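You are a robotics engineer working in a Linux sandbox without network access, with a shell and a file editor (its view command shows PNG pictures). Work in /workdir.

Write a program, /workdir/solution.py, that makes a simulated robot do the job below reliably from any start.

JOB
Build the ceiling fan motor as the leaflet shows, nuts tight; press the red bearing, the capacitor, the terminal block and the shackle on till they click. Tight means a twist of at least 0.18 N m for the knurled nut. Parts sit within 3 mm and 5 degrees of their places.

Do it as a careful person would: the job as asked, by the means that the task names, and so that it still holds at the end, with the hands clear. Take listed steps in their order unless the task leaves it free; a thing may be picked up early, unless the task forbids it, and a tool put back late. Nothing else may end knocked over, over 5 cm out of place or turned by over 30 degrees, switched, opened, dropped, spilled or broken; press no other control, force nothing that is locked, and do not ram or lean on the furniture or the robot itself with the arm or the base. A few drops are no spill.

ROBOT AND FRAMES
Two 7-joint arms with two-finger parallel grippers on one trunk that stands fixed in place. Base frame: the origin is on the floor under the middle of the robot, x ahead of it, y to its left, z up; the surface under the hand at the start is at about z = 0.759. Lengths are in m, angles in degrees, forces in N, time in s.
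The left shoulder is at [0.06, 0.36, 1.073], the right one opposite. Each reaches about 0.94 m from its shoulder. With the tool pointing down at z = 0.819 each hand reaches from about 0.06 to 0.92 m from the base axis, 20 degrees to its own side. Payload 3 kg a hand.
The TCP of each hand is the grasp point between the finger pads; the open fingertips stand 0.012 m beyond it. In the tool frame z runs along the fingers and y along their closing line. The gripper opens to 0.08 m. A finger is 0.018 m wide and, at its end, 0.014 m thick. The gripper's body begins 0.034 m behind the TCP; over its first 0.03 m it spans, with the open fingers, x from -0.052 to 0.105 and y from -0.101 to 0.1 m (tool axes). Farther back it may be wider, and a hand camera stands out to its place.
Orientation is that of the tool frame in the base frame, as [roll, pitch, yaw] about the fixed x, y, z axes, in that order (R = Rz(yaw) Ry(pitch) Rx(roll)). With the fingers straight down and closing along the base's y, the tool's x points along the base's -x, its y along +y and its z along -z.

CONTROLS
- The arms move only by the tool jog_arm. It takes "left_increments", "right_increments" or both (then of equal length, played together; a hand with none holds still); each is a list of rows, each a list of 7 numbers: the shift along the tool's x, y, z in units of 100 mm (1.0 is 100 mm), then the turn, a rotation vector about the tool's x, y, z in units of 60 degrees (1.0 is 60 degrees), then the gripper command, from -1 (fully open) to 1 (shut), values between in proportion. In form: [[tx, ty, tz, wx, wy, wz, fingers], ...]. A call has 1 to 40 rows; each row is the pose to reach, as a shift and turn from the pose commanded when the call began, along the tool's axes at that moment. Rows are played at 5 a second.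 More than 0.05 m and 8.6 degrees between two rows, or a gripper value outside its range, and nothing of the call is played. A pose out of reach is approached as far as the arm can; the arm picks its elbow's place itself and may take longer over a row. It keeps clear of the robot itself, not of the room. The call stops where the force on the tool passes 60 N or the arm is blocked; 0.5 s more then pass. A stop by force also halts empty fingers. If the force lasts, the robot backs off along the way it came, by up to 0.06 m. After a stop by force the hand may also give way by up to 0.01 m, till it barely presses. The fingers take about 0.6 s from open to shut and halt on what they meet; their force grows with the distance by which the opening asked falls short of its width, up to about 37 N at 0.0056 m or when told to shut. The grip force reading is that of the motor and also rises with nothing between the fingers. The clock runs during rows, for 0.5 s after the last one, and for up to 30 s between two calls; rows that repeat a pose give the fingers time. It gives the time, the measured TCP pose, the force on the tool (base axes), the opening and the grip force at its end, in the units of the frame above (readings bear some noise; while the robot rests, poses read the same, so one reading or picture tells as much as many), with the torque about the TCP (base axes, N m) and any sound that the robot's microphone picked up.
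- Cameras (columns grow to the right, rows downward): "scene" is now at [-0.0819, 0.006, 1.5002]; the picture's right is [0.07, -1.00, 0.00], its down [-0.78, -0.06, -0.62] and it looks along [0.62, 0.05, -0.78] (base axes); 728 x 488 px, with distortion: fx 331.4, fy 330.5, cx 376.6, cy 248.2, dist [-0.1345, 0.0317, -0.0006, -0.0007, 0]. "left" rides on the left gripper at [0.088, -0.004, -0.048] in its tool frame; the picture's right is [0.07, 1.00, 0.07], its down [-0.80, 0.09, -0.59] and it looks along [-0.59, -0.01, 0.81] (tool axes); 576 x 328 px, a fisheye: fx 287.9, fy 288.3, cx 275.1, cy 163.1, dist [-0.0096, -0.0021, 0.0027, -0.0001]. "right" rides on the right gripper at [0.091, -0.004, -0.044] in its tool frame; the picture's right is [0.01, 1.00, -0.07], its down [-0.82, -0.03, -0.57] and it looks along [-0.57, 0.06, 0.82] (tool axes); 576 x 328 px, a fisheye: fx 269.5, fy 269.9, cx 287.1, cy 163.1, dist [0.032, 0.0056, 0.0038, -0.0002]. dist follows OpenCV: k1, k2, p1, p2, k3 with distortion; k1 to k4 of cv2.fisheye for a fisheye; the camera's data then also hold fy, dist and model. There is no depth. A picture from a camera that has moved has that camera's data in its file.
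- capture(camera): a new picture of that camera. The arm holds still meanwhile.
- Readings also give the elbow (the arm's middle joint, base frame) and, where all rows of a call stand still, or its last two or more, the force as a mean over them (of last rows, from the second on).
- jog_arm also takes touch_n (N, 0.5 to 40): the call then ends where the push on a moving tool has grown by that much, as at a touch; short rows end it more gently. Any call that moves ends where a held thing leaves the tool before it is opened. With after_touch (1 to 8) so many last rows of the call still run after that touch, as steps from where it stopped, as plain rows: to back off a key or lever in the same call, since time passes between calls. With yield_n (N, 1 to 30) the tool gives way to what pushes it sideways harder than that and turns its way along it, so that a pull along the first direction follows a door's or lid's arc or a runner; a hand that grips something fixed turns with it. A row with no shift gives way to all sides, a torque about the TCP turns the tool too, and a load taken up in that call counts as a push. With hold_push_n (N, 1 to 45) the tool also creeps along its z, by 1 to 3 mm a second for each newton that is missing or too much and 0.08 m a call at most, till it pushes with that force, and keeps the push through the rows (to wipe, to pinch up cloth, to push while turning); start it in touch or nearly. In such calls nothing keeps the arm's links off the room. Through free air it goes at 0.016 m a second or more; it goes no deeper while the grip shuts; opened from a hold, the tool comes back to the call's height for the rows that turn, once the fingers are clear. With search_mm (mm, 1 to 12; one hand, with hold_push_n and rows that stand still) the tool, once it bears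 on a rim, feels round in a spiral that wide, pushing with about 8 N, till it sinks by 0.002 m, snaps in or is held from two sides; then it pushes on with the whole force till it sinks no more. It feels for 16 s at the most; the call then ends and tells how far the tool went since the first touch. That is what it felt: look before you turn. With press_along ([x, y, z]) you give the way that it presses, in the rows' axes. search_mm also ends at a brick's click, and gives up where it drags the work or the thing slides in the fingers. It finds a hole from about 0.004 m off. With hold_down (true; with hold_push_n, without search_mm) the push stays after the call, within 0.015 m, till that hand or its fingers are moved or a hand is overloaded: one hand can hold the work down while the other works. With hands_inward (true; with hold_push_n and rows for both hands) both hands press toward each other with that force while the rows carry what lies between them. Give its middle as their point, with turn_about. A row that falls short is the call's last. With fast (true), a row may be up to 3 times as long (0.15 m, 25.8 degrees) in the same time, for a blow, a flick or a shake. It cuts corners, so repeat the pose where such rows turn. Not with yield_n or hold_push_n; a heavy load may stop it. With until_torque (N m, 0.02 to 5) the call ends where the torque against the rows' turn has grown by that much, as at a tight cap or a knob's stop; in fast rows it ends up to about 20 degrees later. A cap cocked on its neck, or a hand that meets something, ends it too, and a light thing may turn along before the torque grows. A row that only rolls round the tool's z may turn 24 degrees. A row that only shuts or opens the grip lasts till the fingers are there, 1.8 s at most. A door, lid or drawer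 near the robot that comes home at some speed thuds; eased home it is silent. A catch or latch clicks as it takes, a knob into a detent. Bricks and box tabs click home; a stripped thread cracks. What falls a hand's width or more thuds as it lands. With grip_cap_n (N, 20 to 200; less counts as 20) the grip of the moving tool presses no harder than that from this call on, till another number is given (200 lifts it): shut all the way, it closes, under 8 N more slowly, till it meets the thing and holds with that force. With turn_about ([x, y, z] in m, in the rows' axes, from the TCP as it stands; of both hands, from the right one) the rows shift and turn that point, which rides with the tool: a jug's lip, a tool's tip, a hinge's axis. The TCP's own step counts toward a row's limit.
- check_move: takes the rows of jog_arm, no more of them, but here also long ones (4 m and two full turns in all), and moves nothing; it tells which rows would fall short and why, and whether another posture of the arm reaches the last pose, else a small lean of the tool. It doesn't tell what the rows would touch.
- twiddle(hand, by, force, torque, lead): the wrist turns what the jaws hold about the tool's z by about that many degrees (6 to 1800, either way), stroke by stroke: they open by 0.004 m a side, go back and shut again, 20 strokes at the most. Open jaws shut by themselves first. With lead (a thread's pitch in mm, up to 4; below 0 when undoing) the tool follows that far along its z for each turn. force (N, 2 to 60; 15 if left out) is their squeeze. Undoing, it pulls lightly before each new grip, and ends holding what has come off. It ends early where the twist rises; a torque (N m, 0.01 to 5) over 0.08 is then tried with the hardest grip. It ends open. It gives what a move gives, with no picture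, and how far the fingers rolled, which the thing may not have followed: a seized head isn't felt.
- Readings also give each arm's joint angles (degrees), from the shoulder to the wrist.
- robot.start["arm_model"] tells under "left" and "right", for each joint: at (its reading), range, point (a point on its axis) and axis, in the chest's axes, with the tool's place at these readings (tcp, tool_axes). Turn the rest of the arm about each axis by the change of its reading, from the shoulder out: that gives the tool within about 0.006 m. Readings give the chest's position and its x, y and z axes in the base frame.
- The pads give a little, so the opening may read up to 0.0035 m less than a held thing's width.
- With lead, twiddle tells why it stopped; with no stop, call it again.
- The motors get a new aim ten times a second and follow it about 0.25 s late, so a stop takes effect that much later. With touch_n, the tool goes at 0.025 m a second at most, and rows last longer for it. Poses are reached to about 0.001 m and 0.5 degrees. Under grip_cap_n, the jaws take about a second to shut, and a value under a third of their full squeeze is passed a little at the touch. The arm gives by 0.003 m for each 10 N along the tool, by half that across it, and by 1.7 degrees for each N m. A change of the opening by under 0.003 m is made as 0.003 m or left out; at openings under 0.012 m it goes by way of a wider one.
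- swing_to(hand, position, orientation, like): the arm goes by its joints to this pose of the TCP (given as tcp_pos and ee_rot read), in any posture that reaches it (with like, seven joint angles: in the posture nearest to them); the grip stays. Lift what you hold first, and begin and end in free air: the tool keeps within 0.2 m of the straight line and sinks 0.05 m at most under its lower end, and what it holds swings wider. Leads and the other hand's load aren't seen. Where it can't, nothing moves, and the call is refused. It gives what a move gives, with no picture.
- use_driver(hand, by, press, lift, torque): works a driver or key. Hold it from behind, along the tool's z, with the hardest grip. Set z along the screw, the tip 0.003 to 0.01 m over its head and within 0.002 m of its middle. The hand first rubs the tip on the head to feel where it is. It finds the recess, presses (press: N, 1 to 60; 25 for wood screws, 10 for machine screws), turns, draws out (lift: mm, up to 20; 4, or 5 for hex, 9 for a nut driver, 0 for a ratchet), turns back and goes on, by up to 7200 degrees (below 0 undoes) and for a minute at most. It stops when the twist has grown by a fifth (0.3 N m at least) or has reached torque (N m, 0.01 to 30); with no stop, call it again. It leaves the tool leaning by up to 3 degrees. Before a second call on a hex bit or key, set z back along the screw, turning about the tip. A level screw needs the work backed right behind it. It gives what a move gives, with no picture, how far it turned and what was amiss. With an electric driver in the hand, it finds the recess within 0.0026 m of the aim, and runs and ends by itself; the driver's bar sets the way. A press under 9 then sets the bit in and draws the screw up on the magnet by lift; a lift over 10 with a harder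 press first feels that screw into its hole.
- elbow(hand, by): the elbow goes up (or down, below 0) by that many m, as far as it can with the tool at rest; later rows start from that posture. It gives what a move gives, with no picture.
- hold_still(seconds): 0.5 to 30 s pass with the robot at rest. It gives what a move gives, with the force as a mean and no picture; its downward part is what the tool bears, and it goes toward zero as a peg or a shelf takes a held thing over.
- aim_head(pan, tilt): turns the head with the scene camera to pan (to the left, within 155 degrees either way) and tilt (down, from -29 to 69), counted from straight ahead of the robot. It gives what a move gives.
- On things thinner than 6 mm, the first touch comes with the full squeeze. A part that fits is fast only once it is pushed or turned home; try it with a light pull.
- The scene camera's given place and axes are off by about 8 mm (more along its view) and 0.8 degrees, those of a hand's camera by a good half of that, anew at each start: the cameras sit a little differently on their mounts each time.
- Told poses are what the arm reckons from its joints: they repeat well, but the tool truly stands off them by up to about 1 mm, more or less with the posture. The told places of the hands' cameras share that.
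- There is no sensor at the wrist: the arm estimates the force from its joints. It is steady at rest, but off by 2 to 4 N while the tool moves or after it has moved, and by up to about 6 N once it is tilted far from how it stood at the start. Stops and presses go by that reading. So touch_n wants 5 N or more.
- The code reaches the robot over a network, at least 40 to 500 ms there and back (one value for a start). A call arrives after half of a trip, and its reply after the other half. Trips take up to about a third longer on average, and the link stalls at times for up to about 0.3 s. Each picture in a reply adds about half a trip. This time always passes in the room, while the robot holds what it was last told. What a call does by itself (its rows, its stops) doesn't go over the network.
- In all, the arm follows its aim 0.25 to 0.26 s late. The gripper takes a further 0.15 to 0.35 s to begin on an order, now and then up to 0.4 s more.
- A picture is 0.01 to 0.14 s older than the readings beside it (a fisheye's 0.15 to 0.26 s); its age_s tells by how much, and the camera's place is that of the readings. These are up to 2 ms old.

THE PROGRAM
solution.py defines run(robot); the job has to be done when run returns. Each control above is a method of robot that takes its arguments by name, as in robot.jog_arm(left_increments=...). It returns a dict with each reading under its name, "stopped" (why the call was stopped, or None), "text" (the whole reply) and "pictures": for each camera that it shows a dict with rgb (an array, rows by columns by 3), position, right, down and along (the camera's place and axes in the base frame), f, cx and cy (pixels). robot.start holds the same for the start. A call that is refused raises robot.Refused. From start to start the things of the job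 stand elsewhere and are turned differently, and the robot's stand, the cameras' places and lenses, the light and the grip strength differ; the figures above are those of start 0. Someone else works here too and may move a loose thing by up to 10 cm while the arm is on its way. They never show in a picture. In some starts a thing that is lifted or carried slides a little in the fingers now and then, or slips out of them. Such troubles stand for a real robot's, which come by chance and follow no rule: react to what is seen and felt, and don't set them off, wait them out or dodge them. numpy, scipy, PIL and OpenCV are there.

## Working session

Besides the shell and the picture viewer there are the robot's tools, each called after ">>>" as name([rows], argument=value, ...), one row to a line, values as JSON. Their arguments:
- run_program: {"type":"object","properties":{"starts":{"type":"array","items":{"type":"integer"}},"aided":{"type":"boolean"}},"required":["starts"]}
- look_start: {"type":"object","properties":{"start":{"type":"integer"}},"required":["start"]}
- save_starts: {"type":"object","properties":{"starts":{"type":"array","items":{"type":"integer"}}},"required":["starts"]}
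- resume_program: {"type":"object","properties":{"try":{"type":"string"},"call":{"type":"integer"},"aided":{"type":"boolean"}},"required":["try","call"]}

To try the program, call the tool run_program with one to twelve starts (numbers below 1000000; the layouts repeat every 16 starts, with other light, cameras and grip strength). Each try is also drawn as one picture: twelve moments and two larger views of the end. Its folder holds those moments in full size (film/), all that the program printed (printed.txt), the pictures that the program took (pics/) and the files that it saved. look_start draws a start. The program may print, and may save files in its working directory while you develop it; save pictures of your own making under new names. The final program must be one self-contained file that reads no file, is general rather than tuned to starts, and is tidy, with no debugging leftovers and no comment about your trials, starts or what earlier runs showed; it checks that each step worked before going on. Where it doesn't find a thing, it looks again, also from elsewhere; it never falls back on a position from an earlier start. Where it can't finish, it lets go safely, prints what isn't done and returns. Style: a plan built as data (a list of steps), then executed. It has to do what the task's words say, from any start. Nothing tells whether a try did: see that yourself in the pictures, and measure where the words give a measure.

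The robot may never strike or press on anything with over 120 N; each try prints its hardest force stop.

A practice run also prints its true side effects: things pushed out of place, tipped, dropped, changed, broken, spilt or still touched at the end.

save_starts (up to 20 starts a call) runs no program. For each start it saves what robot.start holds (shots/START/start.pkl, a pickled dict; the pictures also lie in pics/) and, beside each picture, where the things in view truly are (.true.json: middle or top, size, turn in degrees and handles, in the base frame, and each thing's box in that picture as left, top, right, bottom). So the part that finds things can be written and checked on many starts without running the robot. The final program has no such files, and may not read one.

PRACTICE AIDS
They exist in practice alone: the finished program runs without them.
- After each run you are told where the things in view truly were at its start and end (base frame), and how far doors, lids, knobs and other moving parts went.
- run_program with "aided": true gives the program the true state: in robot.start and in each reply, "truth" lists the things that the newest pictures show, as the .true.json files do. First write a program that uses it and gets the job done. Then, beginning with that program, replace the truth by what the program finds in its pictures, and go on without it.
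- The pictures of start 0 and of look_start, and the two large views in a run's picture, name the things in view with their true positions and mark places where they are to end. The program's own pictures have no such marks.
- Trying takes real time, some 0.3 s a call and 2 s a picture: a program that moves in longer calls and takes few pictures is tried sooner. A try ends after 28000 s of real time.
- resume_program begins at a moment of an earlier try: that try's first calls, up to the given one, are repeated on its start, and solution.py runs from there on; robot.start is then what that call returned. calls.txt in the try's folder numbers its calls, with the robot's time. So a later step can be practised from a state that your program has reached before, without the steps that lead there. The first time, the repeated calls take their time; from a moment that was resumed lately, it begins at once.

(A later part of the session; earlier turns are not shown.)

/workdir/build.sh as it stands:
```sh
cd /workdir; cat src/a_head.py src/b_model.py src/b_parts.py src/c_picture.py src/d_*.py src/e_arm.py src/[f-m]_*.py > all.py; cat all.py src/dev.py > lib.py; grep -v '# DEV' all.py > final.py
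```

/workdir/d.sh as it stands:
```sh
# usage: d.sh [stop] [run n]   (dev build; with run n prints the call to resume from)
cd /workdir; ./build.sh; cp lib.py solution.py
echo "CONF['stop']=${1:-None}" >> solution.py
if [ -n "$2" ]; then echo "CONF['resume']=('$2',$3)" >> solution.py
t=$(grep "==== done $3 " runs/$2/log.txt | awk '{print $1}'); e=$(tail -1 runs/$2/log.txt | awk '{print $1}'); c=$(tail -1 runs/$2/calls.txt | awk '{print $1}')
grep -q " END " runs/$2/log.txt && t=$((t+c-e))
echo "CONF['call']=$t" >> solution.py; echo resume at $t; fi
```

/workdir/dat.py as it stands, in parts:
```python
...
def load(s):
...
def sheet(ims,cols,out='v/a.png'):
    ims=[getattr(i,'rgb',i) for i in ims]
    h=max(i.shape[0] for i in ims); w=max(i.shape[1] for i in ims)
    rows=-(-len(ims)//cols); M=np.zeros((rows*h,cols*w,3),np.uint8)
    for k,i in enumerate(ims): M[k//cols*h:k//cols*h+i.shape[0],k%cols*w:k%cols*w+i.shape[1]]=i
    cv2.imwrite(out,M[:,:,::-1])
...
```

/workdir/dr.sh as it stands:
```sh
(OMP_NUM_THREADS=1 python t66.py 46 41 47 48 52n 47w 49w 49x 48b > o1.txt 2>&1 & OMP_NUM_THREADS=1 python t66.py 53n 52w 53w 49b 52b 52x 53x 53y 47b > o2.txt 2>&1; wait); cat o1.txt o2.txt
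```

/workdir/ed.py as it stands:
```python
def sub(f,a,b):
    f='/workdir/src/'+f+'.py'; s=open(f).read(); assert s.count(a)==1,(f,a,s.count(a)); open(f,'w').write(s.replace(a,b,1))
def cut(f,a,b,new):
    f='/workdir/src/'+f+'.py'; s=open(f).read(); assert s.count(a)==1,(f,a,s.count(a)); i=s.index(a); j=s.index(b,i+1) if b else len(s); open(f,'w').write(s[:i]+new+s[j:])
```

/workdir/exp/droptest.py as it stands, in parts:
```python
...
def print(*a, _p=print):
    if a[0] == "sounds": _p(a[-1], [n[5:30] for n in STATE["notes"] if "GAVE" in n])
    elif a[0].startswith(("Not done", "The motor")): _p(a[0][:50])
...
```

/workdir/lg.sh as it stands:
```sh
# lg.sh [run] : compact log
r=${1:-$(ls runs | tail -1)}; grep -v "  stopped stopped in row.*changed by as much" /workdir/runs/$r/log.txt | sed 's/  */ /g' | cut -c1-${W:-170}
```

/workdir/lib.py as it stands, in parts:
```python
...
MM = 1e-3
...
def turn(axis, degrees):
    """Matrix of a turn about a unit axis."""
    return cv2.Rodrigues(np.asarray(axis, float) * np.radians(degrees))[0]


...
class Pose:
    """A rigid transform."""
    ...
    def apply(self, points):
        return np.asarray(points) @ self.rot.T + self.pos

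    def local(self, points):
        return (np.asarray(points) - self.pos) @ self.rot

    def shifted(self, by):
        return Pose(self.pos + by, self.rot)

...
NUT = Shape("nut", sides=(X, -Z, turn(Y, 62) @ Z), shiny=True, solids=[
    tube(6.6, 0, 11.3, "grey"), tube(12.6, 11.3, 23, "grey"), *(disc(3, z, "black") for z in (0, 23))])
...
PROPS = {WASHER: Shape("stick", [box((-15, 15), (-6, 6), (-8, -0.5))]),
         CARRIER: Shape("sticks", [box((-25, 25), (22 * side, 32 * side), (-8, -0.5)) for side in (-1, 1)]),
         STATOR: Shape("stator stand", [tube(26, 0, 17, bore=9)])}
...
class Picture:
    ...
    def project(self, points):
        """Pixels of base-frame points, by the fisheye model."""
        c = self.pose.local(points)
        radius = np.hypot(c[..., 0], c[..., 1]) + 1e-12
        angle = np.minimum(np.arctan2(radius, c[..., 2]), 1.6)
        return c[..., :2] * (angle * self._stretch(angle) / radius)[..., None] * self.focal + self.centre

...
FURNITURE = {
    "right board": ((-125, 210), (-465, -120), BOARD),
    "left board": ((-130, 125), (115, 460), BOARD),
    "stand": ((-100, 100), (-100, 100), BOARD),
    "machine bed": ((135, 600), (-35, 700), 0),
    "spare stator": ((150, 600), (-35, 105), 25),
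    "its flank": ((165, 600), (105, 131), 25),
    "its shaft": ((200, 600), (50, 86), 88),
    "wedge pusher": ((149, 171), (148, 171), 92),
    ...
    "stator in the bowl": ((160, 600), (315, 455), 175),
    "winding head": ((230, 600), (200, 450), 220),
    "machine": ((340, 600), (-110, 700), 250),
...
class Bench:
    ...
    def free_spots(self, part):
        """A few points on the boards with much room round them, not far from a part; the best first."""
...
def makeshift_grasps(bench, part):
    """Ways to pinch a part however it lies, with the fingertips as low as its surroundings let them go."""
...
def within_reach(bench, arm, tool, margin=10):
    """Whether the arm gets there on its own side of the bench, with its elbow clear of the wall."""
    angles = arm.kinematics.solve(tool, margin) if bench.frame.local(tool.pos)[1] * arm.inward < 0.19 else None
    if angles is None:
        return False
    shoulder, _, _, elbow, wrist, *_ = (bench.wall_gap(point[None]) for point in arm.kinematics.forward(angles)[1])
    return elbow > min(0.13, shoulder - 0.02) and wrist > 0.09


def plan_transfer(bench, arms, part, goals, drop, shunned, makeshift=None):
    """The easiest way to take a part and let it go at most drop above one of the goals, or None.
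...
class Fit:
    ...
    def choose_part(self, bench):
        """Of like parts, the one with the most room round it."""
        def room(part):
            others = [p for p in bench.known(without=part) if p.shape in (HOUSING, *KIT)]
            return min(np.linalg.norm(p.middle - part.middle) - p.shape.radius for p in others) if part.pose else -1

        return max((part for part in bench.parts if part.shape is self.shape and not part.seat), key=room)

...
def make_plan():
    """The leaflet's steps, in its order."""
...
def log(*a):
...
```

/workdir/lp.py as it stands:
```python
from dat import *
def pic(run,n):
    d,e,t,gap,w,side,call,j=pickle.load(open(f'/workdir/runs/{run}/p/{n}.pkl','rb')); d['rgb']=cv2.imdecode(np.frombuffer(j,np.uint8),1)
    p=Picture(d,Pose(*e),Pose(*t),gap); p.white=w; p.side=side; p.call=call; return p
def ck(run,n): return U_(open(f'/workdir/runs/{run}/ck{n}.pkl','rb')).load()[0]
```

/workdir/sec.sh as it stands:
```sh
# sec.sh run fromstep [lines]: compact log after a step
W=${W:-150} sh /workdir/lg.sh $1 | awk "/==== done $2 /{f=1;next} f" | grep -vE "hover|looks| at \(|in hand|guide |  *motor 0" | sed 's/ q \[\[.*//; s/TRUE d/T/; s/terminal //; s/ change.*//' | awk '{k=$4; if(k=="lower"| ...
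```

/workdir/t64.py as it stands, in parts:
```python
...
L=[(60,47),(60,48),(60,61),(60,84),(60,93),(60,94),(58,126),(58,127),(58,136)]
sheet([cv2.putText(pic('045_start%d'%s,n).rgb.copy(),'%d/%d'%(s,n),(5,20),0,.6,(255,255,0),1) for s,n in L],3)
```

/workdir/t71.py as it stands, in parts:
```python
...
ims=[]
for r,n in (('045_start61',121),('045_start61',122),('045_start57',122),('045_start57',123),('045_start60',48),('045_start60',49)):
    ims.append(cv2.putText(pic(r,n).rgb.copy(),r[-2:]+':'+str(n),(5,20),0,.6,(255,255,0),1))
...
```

```bash
cd /workdir; cat > /tmp/e.py <<'E'
from ed import *
sub('g_grasp','''    if angles is None:
        return False
    shoulder,''','''    if angles is None or (arm.side == "right" and angles[4] > 65):  # rather than twist more, it would swing its elbow out
        return False
    shoulder,''')
E
PYTHONPATH=. python /tmp/e.py; ./build.sh; grep -E " motor 0|==== done" runs/045_start66/log.txt | sed 's/  */ /g; s/[()]//g' | awk '{if($4=="===="){s=$6} else {if(n++ && (($7-x)^2+($8-y)^2>9 || ($10-w)^2>4)) print "after",s,"call",$1,$7,$8,$10; x=$7;y=$8;w=$10}}'; W=170 sh sec.sh 045_start56 2 12 | cut -c1-170
```

```text
 200 298 p46 examine rotor ring 0.70 (549.4 -151.3 770.5) tilt 0.00 yaw -0.18
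 200 298 p46 plan rotor ring right cost 2.46 pitch 0.00 open 28.50 yaws -280.67 -260.38 tilts 0.00 0.00 rise 5.50
 212 317 p49 down (0.1 -0.3 -0.4) (0.1 1.0 -1.1) None
 213 318 p49 gripped True 11.30 11.50 (0.2 -0.2 -0.3) 48.40
 218 324 p51 SLID 0.77 (0.0 0.0 1.0) 0.00 0.76
 222 329 p51 lower 7 (0.5 -0.1 0.8) F (0.7 0.3 -1.4) 
 223 330 p51 stopped stopped in row 2 (right hand): the force on the tool passed its limit at 60 N (the readings are from after the stop); the commanded pose is now the m
 223 330 p51 unload (0.0 0.8 -3.2) (436.5 62.0 802.8)
 232 340 p53 inspect 0.80 0.83 (0.2 -0.3 -0.7) tilt 0.19 yaw -0.00 
 232 340 p53 ==== done 3 lay in the rotor ring
 238 348 p55 examine stator 0.50 (550.9 -322.6 822.3) tilt 0.00 yaw -0.97
 238 348 p55 plan stator right cost 2.97 pitch 0.00 open 31.00 yaws -310.67 -310.54 tilts 0.00 0.00 rise 0.00
```

```bash
cd /workdir; ./d.sh None; sh dr.sh | cut -c1-130
```

```text
46 red bearing [  5. -43. -11.] low -24.6 tilt 32 detour left c4 w35 op52 gr0 sw0 rise0 -> tilt 0 2s
41 nut [  6. 371. -29.] low -41.5 tilt 90 detour left c33 w25 op80 gr0 sw-24 rise0 -> tilt 0 2s
47 nut [61. 12. 33.] low 20.5 tilt 90 detour right c34 w27 op80 gr1 sw23 rise1 -> tilt 0 3s
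48 nut [27. 91. 20.] low 7.6 tilt 90 detour left c7 w25 op42 gr0 sw0 rise0 -> tilt 0 2s
52n nut [ -2. 118. -29.] low -40.7 tilt 66 detour left c11 w29 op46 gr0 sw0 rise0 -> tilt 66 4s
47w washer [ 69. 127. -49.] low -49.8 tilt 0 detour None 9s
49w washer [ 91. 151. -40.] low -40.6 tilt 0 detour None 9s
49x washer [ 68. 113. -50.] low -51.0 tilt 0 detour None 8s
48b terminal block [ 37.  10. -18.] low -36.0 tilt 83 detour None 1s
53n nut [30. 86. 17.] low 5.4 tilt 66 detour left c18 w27 op44 gr1 sw0 rise2 -> tilt 0 1s
52w washer [ 64. 142. -35.] low -41.5 tilt 37 detour None 11s
53w washer [-45.  83.   8.] low 6.7 tilt 0 direct left c42 w18 op29 gr1 sw0 rise0 -> tilt 0 0s
49b terminal block [84. -1. 21.] low 8.9 tilt 112 detour left c14 w31 op48 gr0 sw0 rise0 -> tilt 112 3s
52b terminal block [  66. -111.  -38.] low -50.5 tilt 150 detour left c24 w32 op39 gr0 sw0 rise0 -> tilt 151 0s
52x washer [ 56. 105. -41.] low -42.0 tilt 0 detour None 8s
53x washer [-60. 264. -43.] low -44.2 tilt 0 direct left c40 w18 op35 gr1 sw0 rise10 -> tilt 0 1s
53y washer [ 54. 163. -34.] low -35.4 tilt 0 direct right c12 w18 op35 gr0 sw0 rise5 -> tilt 0 1s
47b terminal block [-134. -353.  -35.] low -49.9 tilt 22 detour right c19 w21 op38 gr0 sw0 rise0 -> tilt 0 1s
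```

```bash
cd /workdir; cat > t76.py <<'E'
from lp import *
r='045_start57'; b=ck(r,7).bench
ps=[pic(r,n) for n in list(range(18,34))+list(range(85,176))]
xs,ys=np.arange(20,240,1.),np.arange(-100,330,1.); G=np.stack(np.meshgrid(xs,ys,indexing='ij'),-1)
zs=np.arange(-56,30,2.); cost=[]; cols=[]
ims=[]
for p in ps:
    g=np.log(p.rgb.astype(np.float32)+8); ims.append(g-cv2.GaussianBlur(g,(0,0),6))
keep=[k for k,p in enumerate(ps) if np.linalg.norm(b.frame.local(p.pose.pos)[:2]-(.1,.12))<.2][:40]
for z in zs:
    P=b.frame.apply(np.dstack([G,np.full(G.shape[:2],z)])*MM); S=[];C=[]
    for k in keep:
        p=ps[k]; u=p.project(P).astype(np.float32); ok=(u[...,0]>3)&(u[...,0]<572)&(u[...,1]>3)&(u[...,1]<262)
        s=cv2.remap(ims[k],u,None,1); s[~ok]=np.nan; S.append(s)
    S=np.array(S); m=np.nanmean(S,0); n=np.isfinite(S[...,0]).sum(0)
    cost.append(cv2.GaussianBlur(np.nan_to_num((m**2).sum(-1)),(0,0),2)/(cv2.GaussianBlur(np.nan_to_num(np.nanmean(S**2,0).sum(-1)),(0,0),2)+1e-3))
H=zs[np.argmax(cost,0)]; conf=np.max(cost,0)
P=b.frame.apply(np.dstack([G,H])*MM); C=[]
for k in keep:
    p=ps[k]; u=p.project(P).astype(np.float32); ok=(u[...,0]>3)&(u[...,0]<572)&(u[...,1]>3)&(u[...,1]<262)
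    s=cv2.remap(p.rgb,u,None,1).astype(np.float32); s[~ok]=np.nan; C.append(s)
O=np.nan_to_num(np.nanmedian(C,0)).astype(np.uint8)
Hc=cv2.applyColorMap(np.uint8((H+56)*3),cv2.COLORMAP_TURBO)[...,::-1].copy(); Hc[conf<.3]=0
out=cv2.resize(np.vstack([O[::-1,::-1],Hc[::-1,::-1]]),None,fx=2,fy=2,interpolation=0)
for x in range(40,240,25):
  for y in range(-80,330,30):
    i,j=x-20,y+100; w=conf[i-6:i+7,j-6:j+7]
    if w.max()>.4: cv2.putText(out,'%d'%H[i-6:i+7,j-6:j+7].flat[w.argmax()],(2*(429-j)-10,2*(439-i)),0,.38,(255,255,255),1)
sheet([out],1)
E
OMP_NUM_THREADS=1 python -W ignore t76.py
```

```text
(no output)
```

View /workdir/v/a.png

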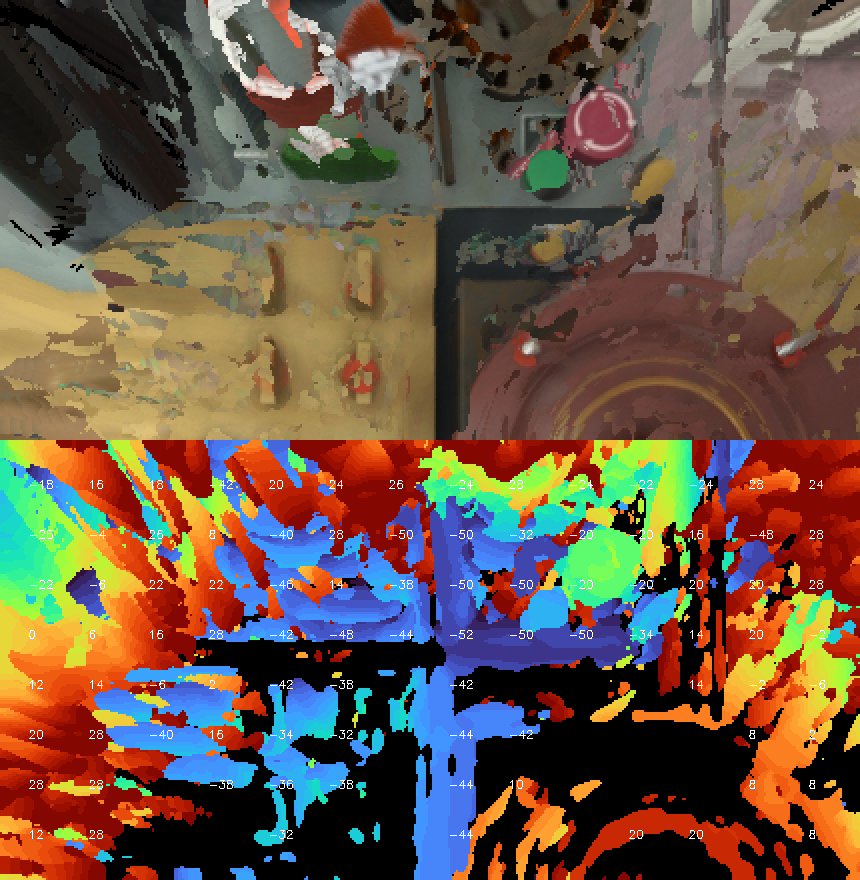

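```bash
cd /workdir; cat > t77.py <<'E'
from lp import *
import glob
xs,ys=np.arange(80,300,1.),np.arange(-100,480,1.); G=np.stack(np.meshgrid(xs,ys,indexing='ij'),-1); out=[]
for r in ['045_start%d'%k for k in (55,56,58,59,61,62,64,66)]:
    b=ck(r,1).bench; P=b.frame.apply(np.dstack([G,np.full(G.shape[:2],-45)])*MM); best=np.full(G.shape[:2],9.); O=np.zeros((*G.shape[:2],3),np.uint8)
    for n in range(3,36):
        p=pic(r,n); u=p.project(P).astype(np.float32); ok=(u[...,0]>3)&(u[...,0]<572)&(u[...,1]>3)&(u[...,1]<262)
        d=P-p.pose.pos; d=np.hypot(d[...,0],d[...,1])/-d[...,2]; d[~ok]=9
        O[d<best]=cv2.remap(p.rgb,u,None,1)[d<best]; best=np.minimum(best,d)
    O=O[::-1,::-1].copy()
    for (x0,x1),(y0,y1),t in FURNITURE.values():
        if t>-1: cv2.rectangle(O,(479-y0,299-x0),(479-y1,299-x1),(255,255,0),1)
    out.append(cv2.putText(O,r[-2:],(5,20),0,.6,(255,255,0),1))
sheet(out,2)
E
OMP_NUM_THREADS=1 python -W ignore t77.py
```

```text
(no output)
```

View /workdir/v/a.png

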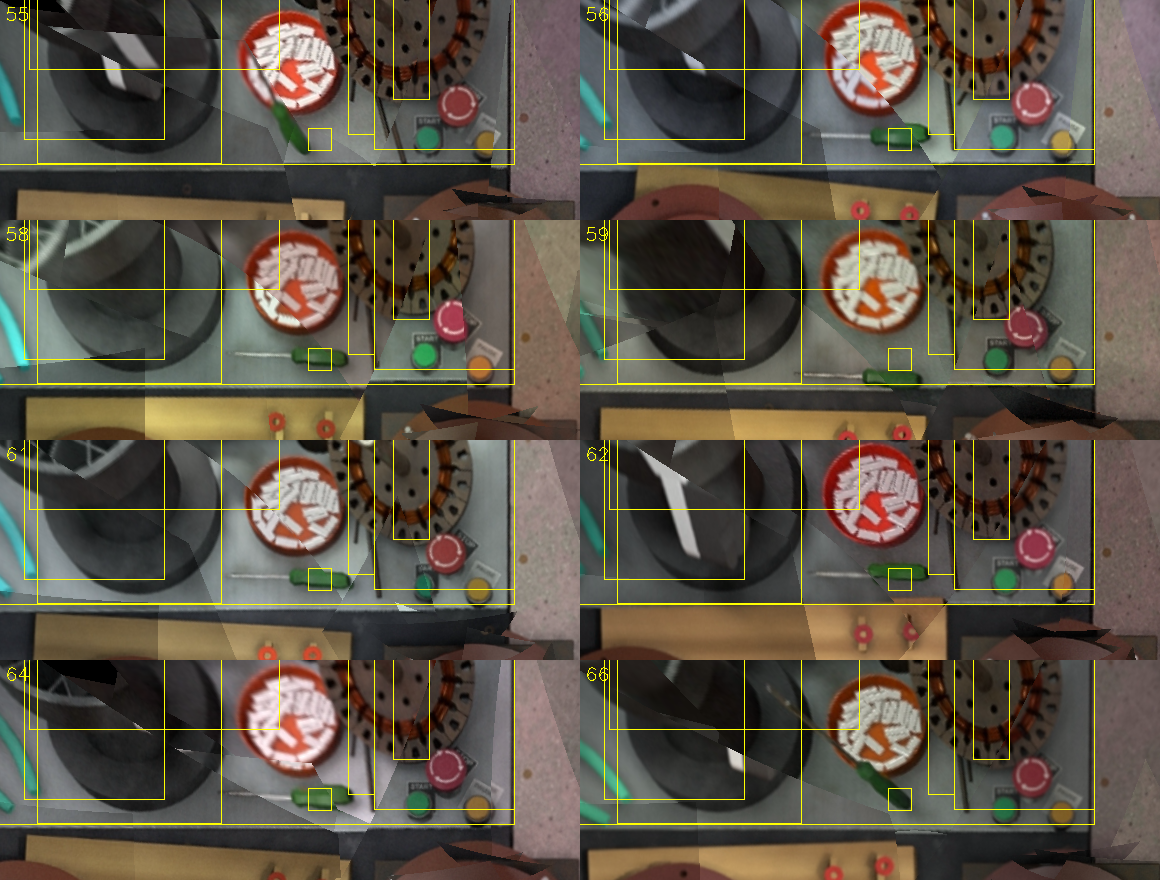

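```bash
cd /workdir; python - <<'E'
import json,glob
names={}
for f in glob.glob('shots/*/pics/*scene.true.json')+glob.glob('shots/*/*scene.true.json'):
    t=json.load(open(f)); t=t['things'] if isinstance(t,dict) else t
    for x in t: names.setdefault(x['name'],x)
for k,x in names.items(): print(k, x.get('size'), end='; ')
E
cat >> t76.py <<'E'
E
sed -e "s/xs,ys=np.arange(20,240,1.),np.arange(-100,330,1.)/xs,ys=np.arange(120,340,1.),np.arange(-100,330,1.)/; s/zs=np.arange(-56,30,2.)/zs=np.arange(-56,29,2.)/; s/(.1,.12))<.2/(.15,.1))<.22/; s/range(40,240,25)/range(140,340,20)/; s/i,j=x-20/i,j=x-120/; s/range(-80,330,30)/range(-80,330,20)/; s/045_start57/045_start55/; s/range(85,176)/range(85,170)/" t76.py > t78.py; OMP_NUM_THREADS=1 python -W ignore t78.py; cp v/a.png v/b.png; python - <<'E'
from PIL import Image
a=Image.open('/workdir/start0/pics/000_scene.png').crop((190,60,440,260)).resize((750,600),3); b=Image.open('/workdir/v/b.png').resize((586,600)); c=Image.new('RGB',(1336,600)); c.paste(a,(0,0)); c.paste(b,(750,0)); c.save('/workdir/v/b.png')
E
```

```text
rotor ring [0.152, 0.152, 0.016]; rewound stator [0.127, 0.127, 0.119]; brass spacer [0.023, 0.023, 0.011]; blue sealed bearing [0.035, 0.035, 0.01]; upper motor cover [0.206, 0.206, 0.038]; red fibre washer [0.018, 0.018, 0.002]; black nylon collar [0.032, 0.032, 0.014]; capacitor carrier [0.108, 0.042, 0.021]; red sealed bearing [0.035, 0.035, 0.01]; knurled nut [0.026, 0.026, 0.023]; 
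```

View /workdir/v/b.png

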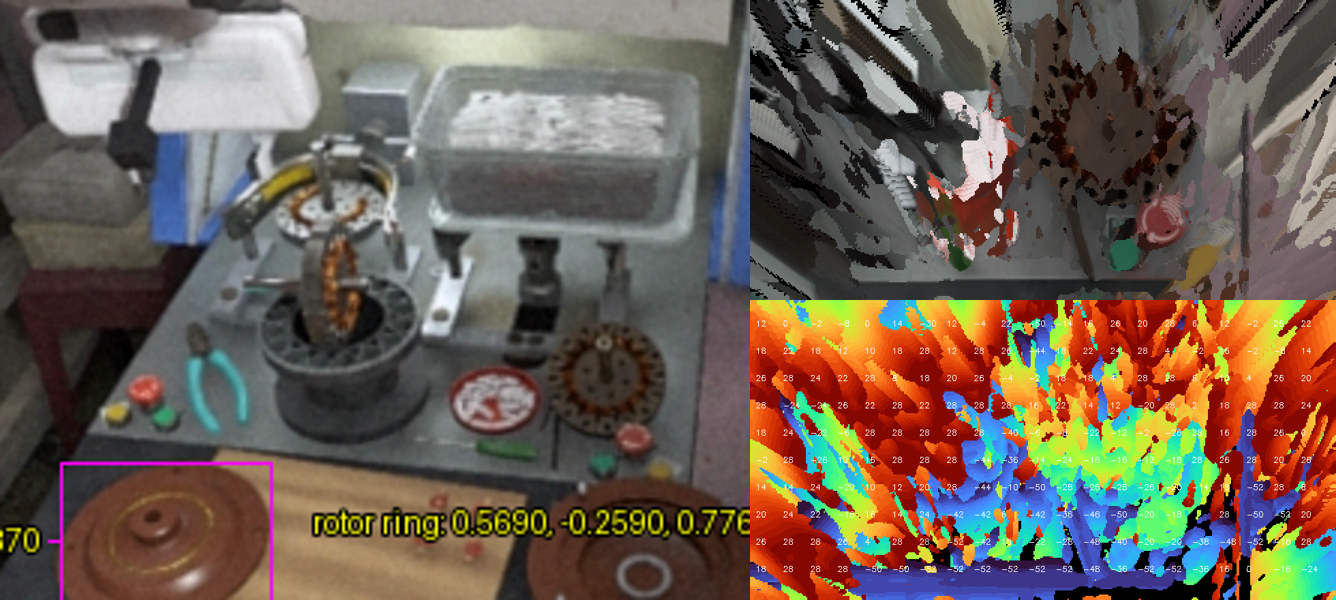

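```bash
cd /workdir; sed -i "s/for r in \['045_start%d'%k for k in (55,56,58,59,61,62,64,66)\]:/for r in '041_start33 045_start67 041_start36 041_start37 041_start38 045_start60 045_start63 041_start34'.split():/" t77.py; OMP_NUM_THREADS=1 python -W ignore t77.py
```

```text
(no output)
```

View /workdir/v/a.png

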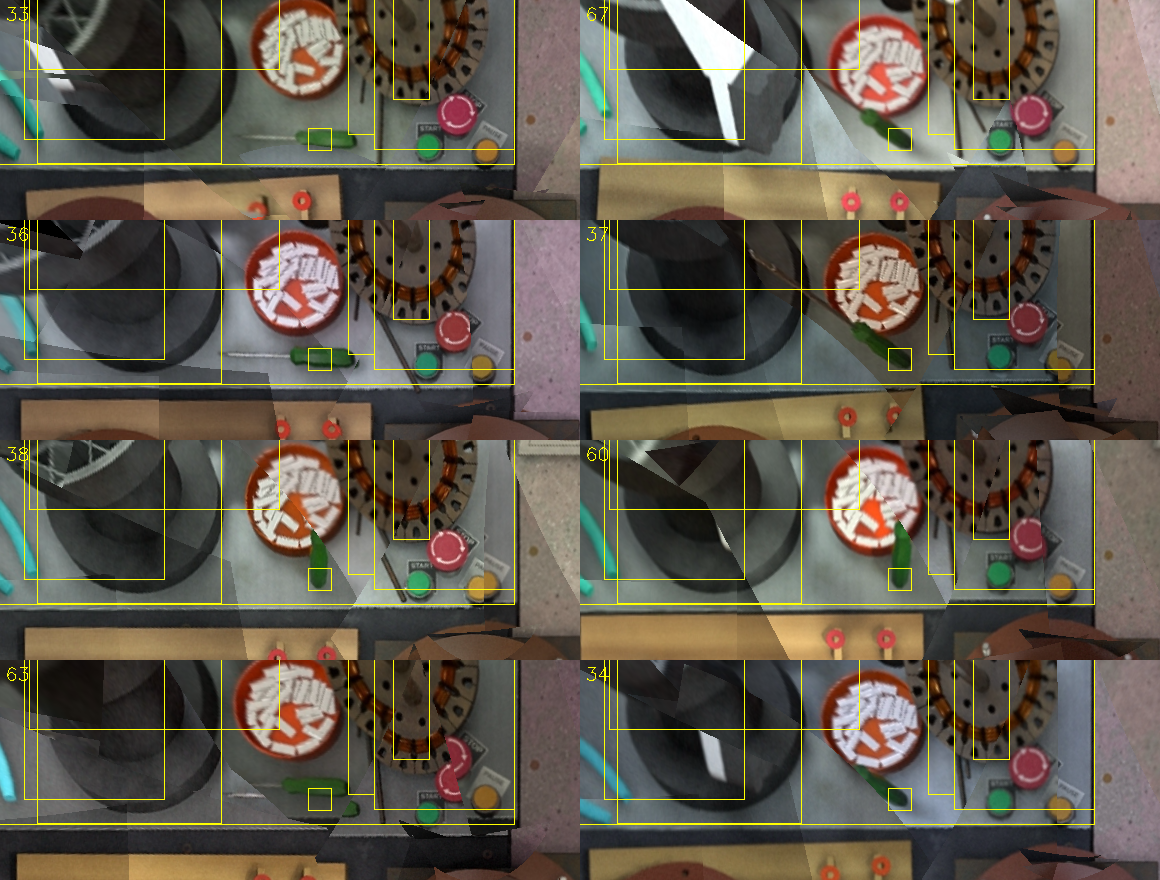

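```bash
cd /workdir; cat > /tmp/e.py <<'E'
from ed import *
cut('f_bench','    "machine bed"','    "its shaft"','''    "buttons": ((132, 215), (-22, 70), -14),
    "tools": ((135, 600), (70, 700), -14),
    "spare stator": ((178, 600), (0, 145), -10),
''')
sub('f_bench','''    "winding head"''','''    "fixtures": ((300, 600), (-35, 200), 60),
    "winding head"''')
E
PYTHONPATH=. python /tmp/e.py; ./build.sh; cat > t53.py <<'E'
from lp import *
import sys
shop=ck('045_start55',10); b=shop.bench; f=make_plan()[10]; p=f.part=f.choose_part(b)
b.parts=[q for q in b.parts if q.shape is not NUT and q.shape not in PROPS.values()]
spot=next(b.free_spots(p))
for x in eval(sys.argv[1]):
    row=''
    for y in [*range(260,70,-15),*range(60,-130,-30)]:
        if np.hypot(x,y)<103 or (x>126 and y>-32): row+=' '; continue
        z=-42 if (y>120 or (abs(x)<100 and abs(y)<100)) else -51
        p.pose=b.frame@Pose(np.array([x,y,z])*MM)
        goals=[Pose(spot,turn(Z,a)) for a in (0,45,-45,90,-90)]
        t=plan_transfer(b,shop.arms,p,goals,8*MM,[],makeshift_grasps(b,p) or None) or (y<50 and plan_transfer(b,shop.arms,p,[g.shifted(-.55*Y) for g in goals],8*MM,[],makeshift_grasps(b,p) or None))
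        row+='.s'[int(t.grasp.sweep!=0)] if t else 'X'
    print('%4d'%x,row,flush=True)
E
export OMP_NUM_THREADS=1; timeout 570 python t53.py "(140,120,105,90,75)" > o1.txt 2>&1 & timeout 570 python t53.py "(60,45,30,0,-40)" > o2.txt 2>&1; wait; cat o1.txt o2.txt
```

```text
 140                  X..
 120 XXXXXXXXXXXXXXXXXXXs
 105 ss...ssss.XXXXXXXXXX
  90 s.........XX.X   Xs.
  75 ..........XXX     X.
  60 ..........XX      X.
  45 ..........XX       .
  30 ..........X        .
   0 .........sX        X
 -40 ..........XX       .
```

```bash
cd /workdir; ./d.sh None
```

```text
(no output)
```

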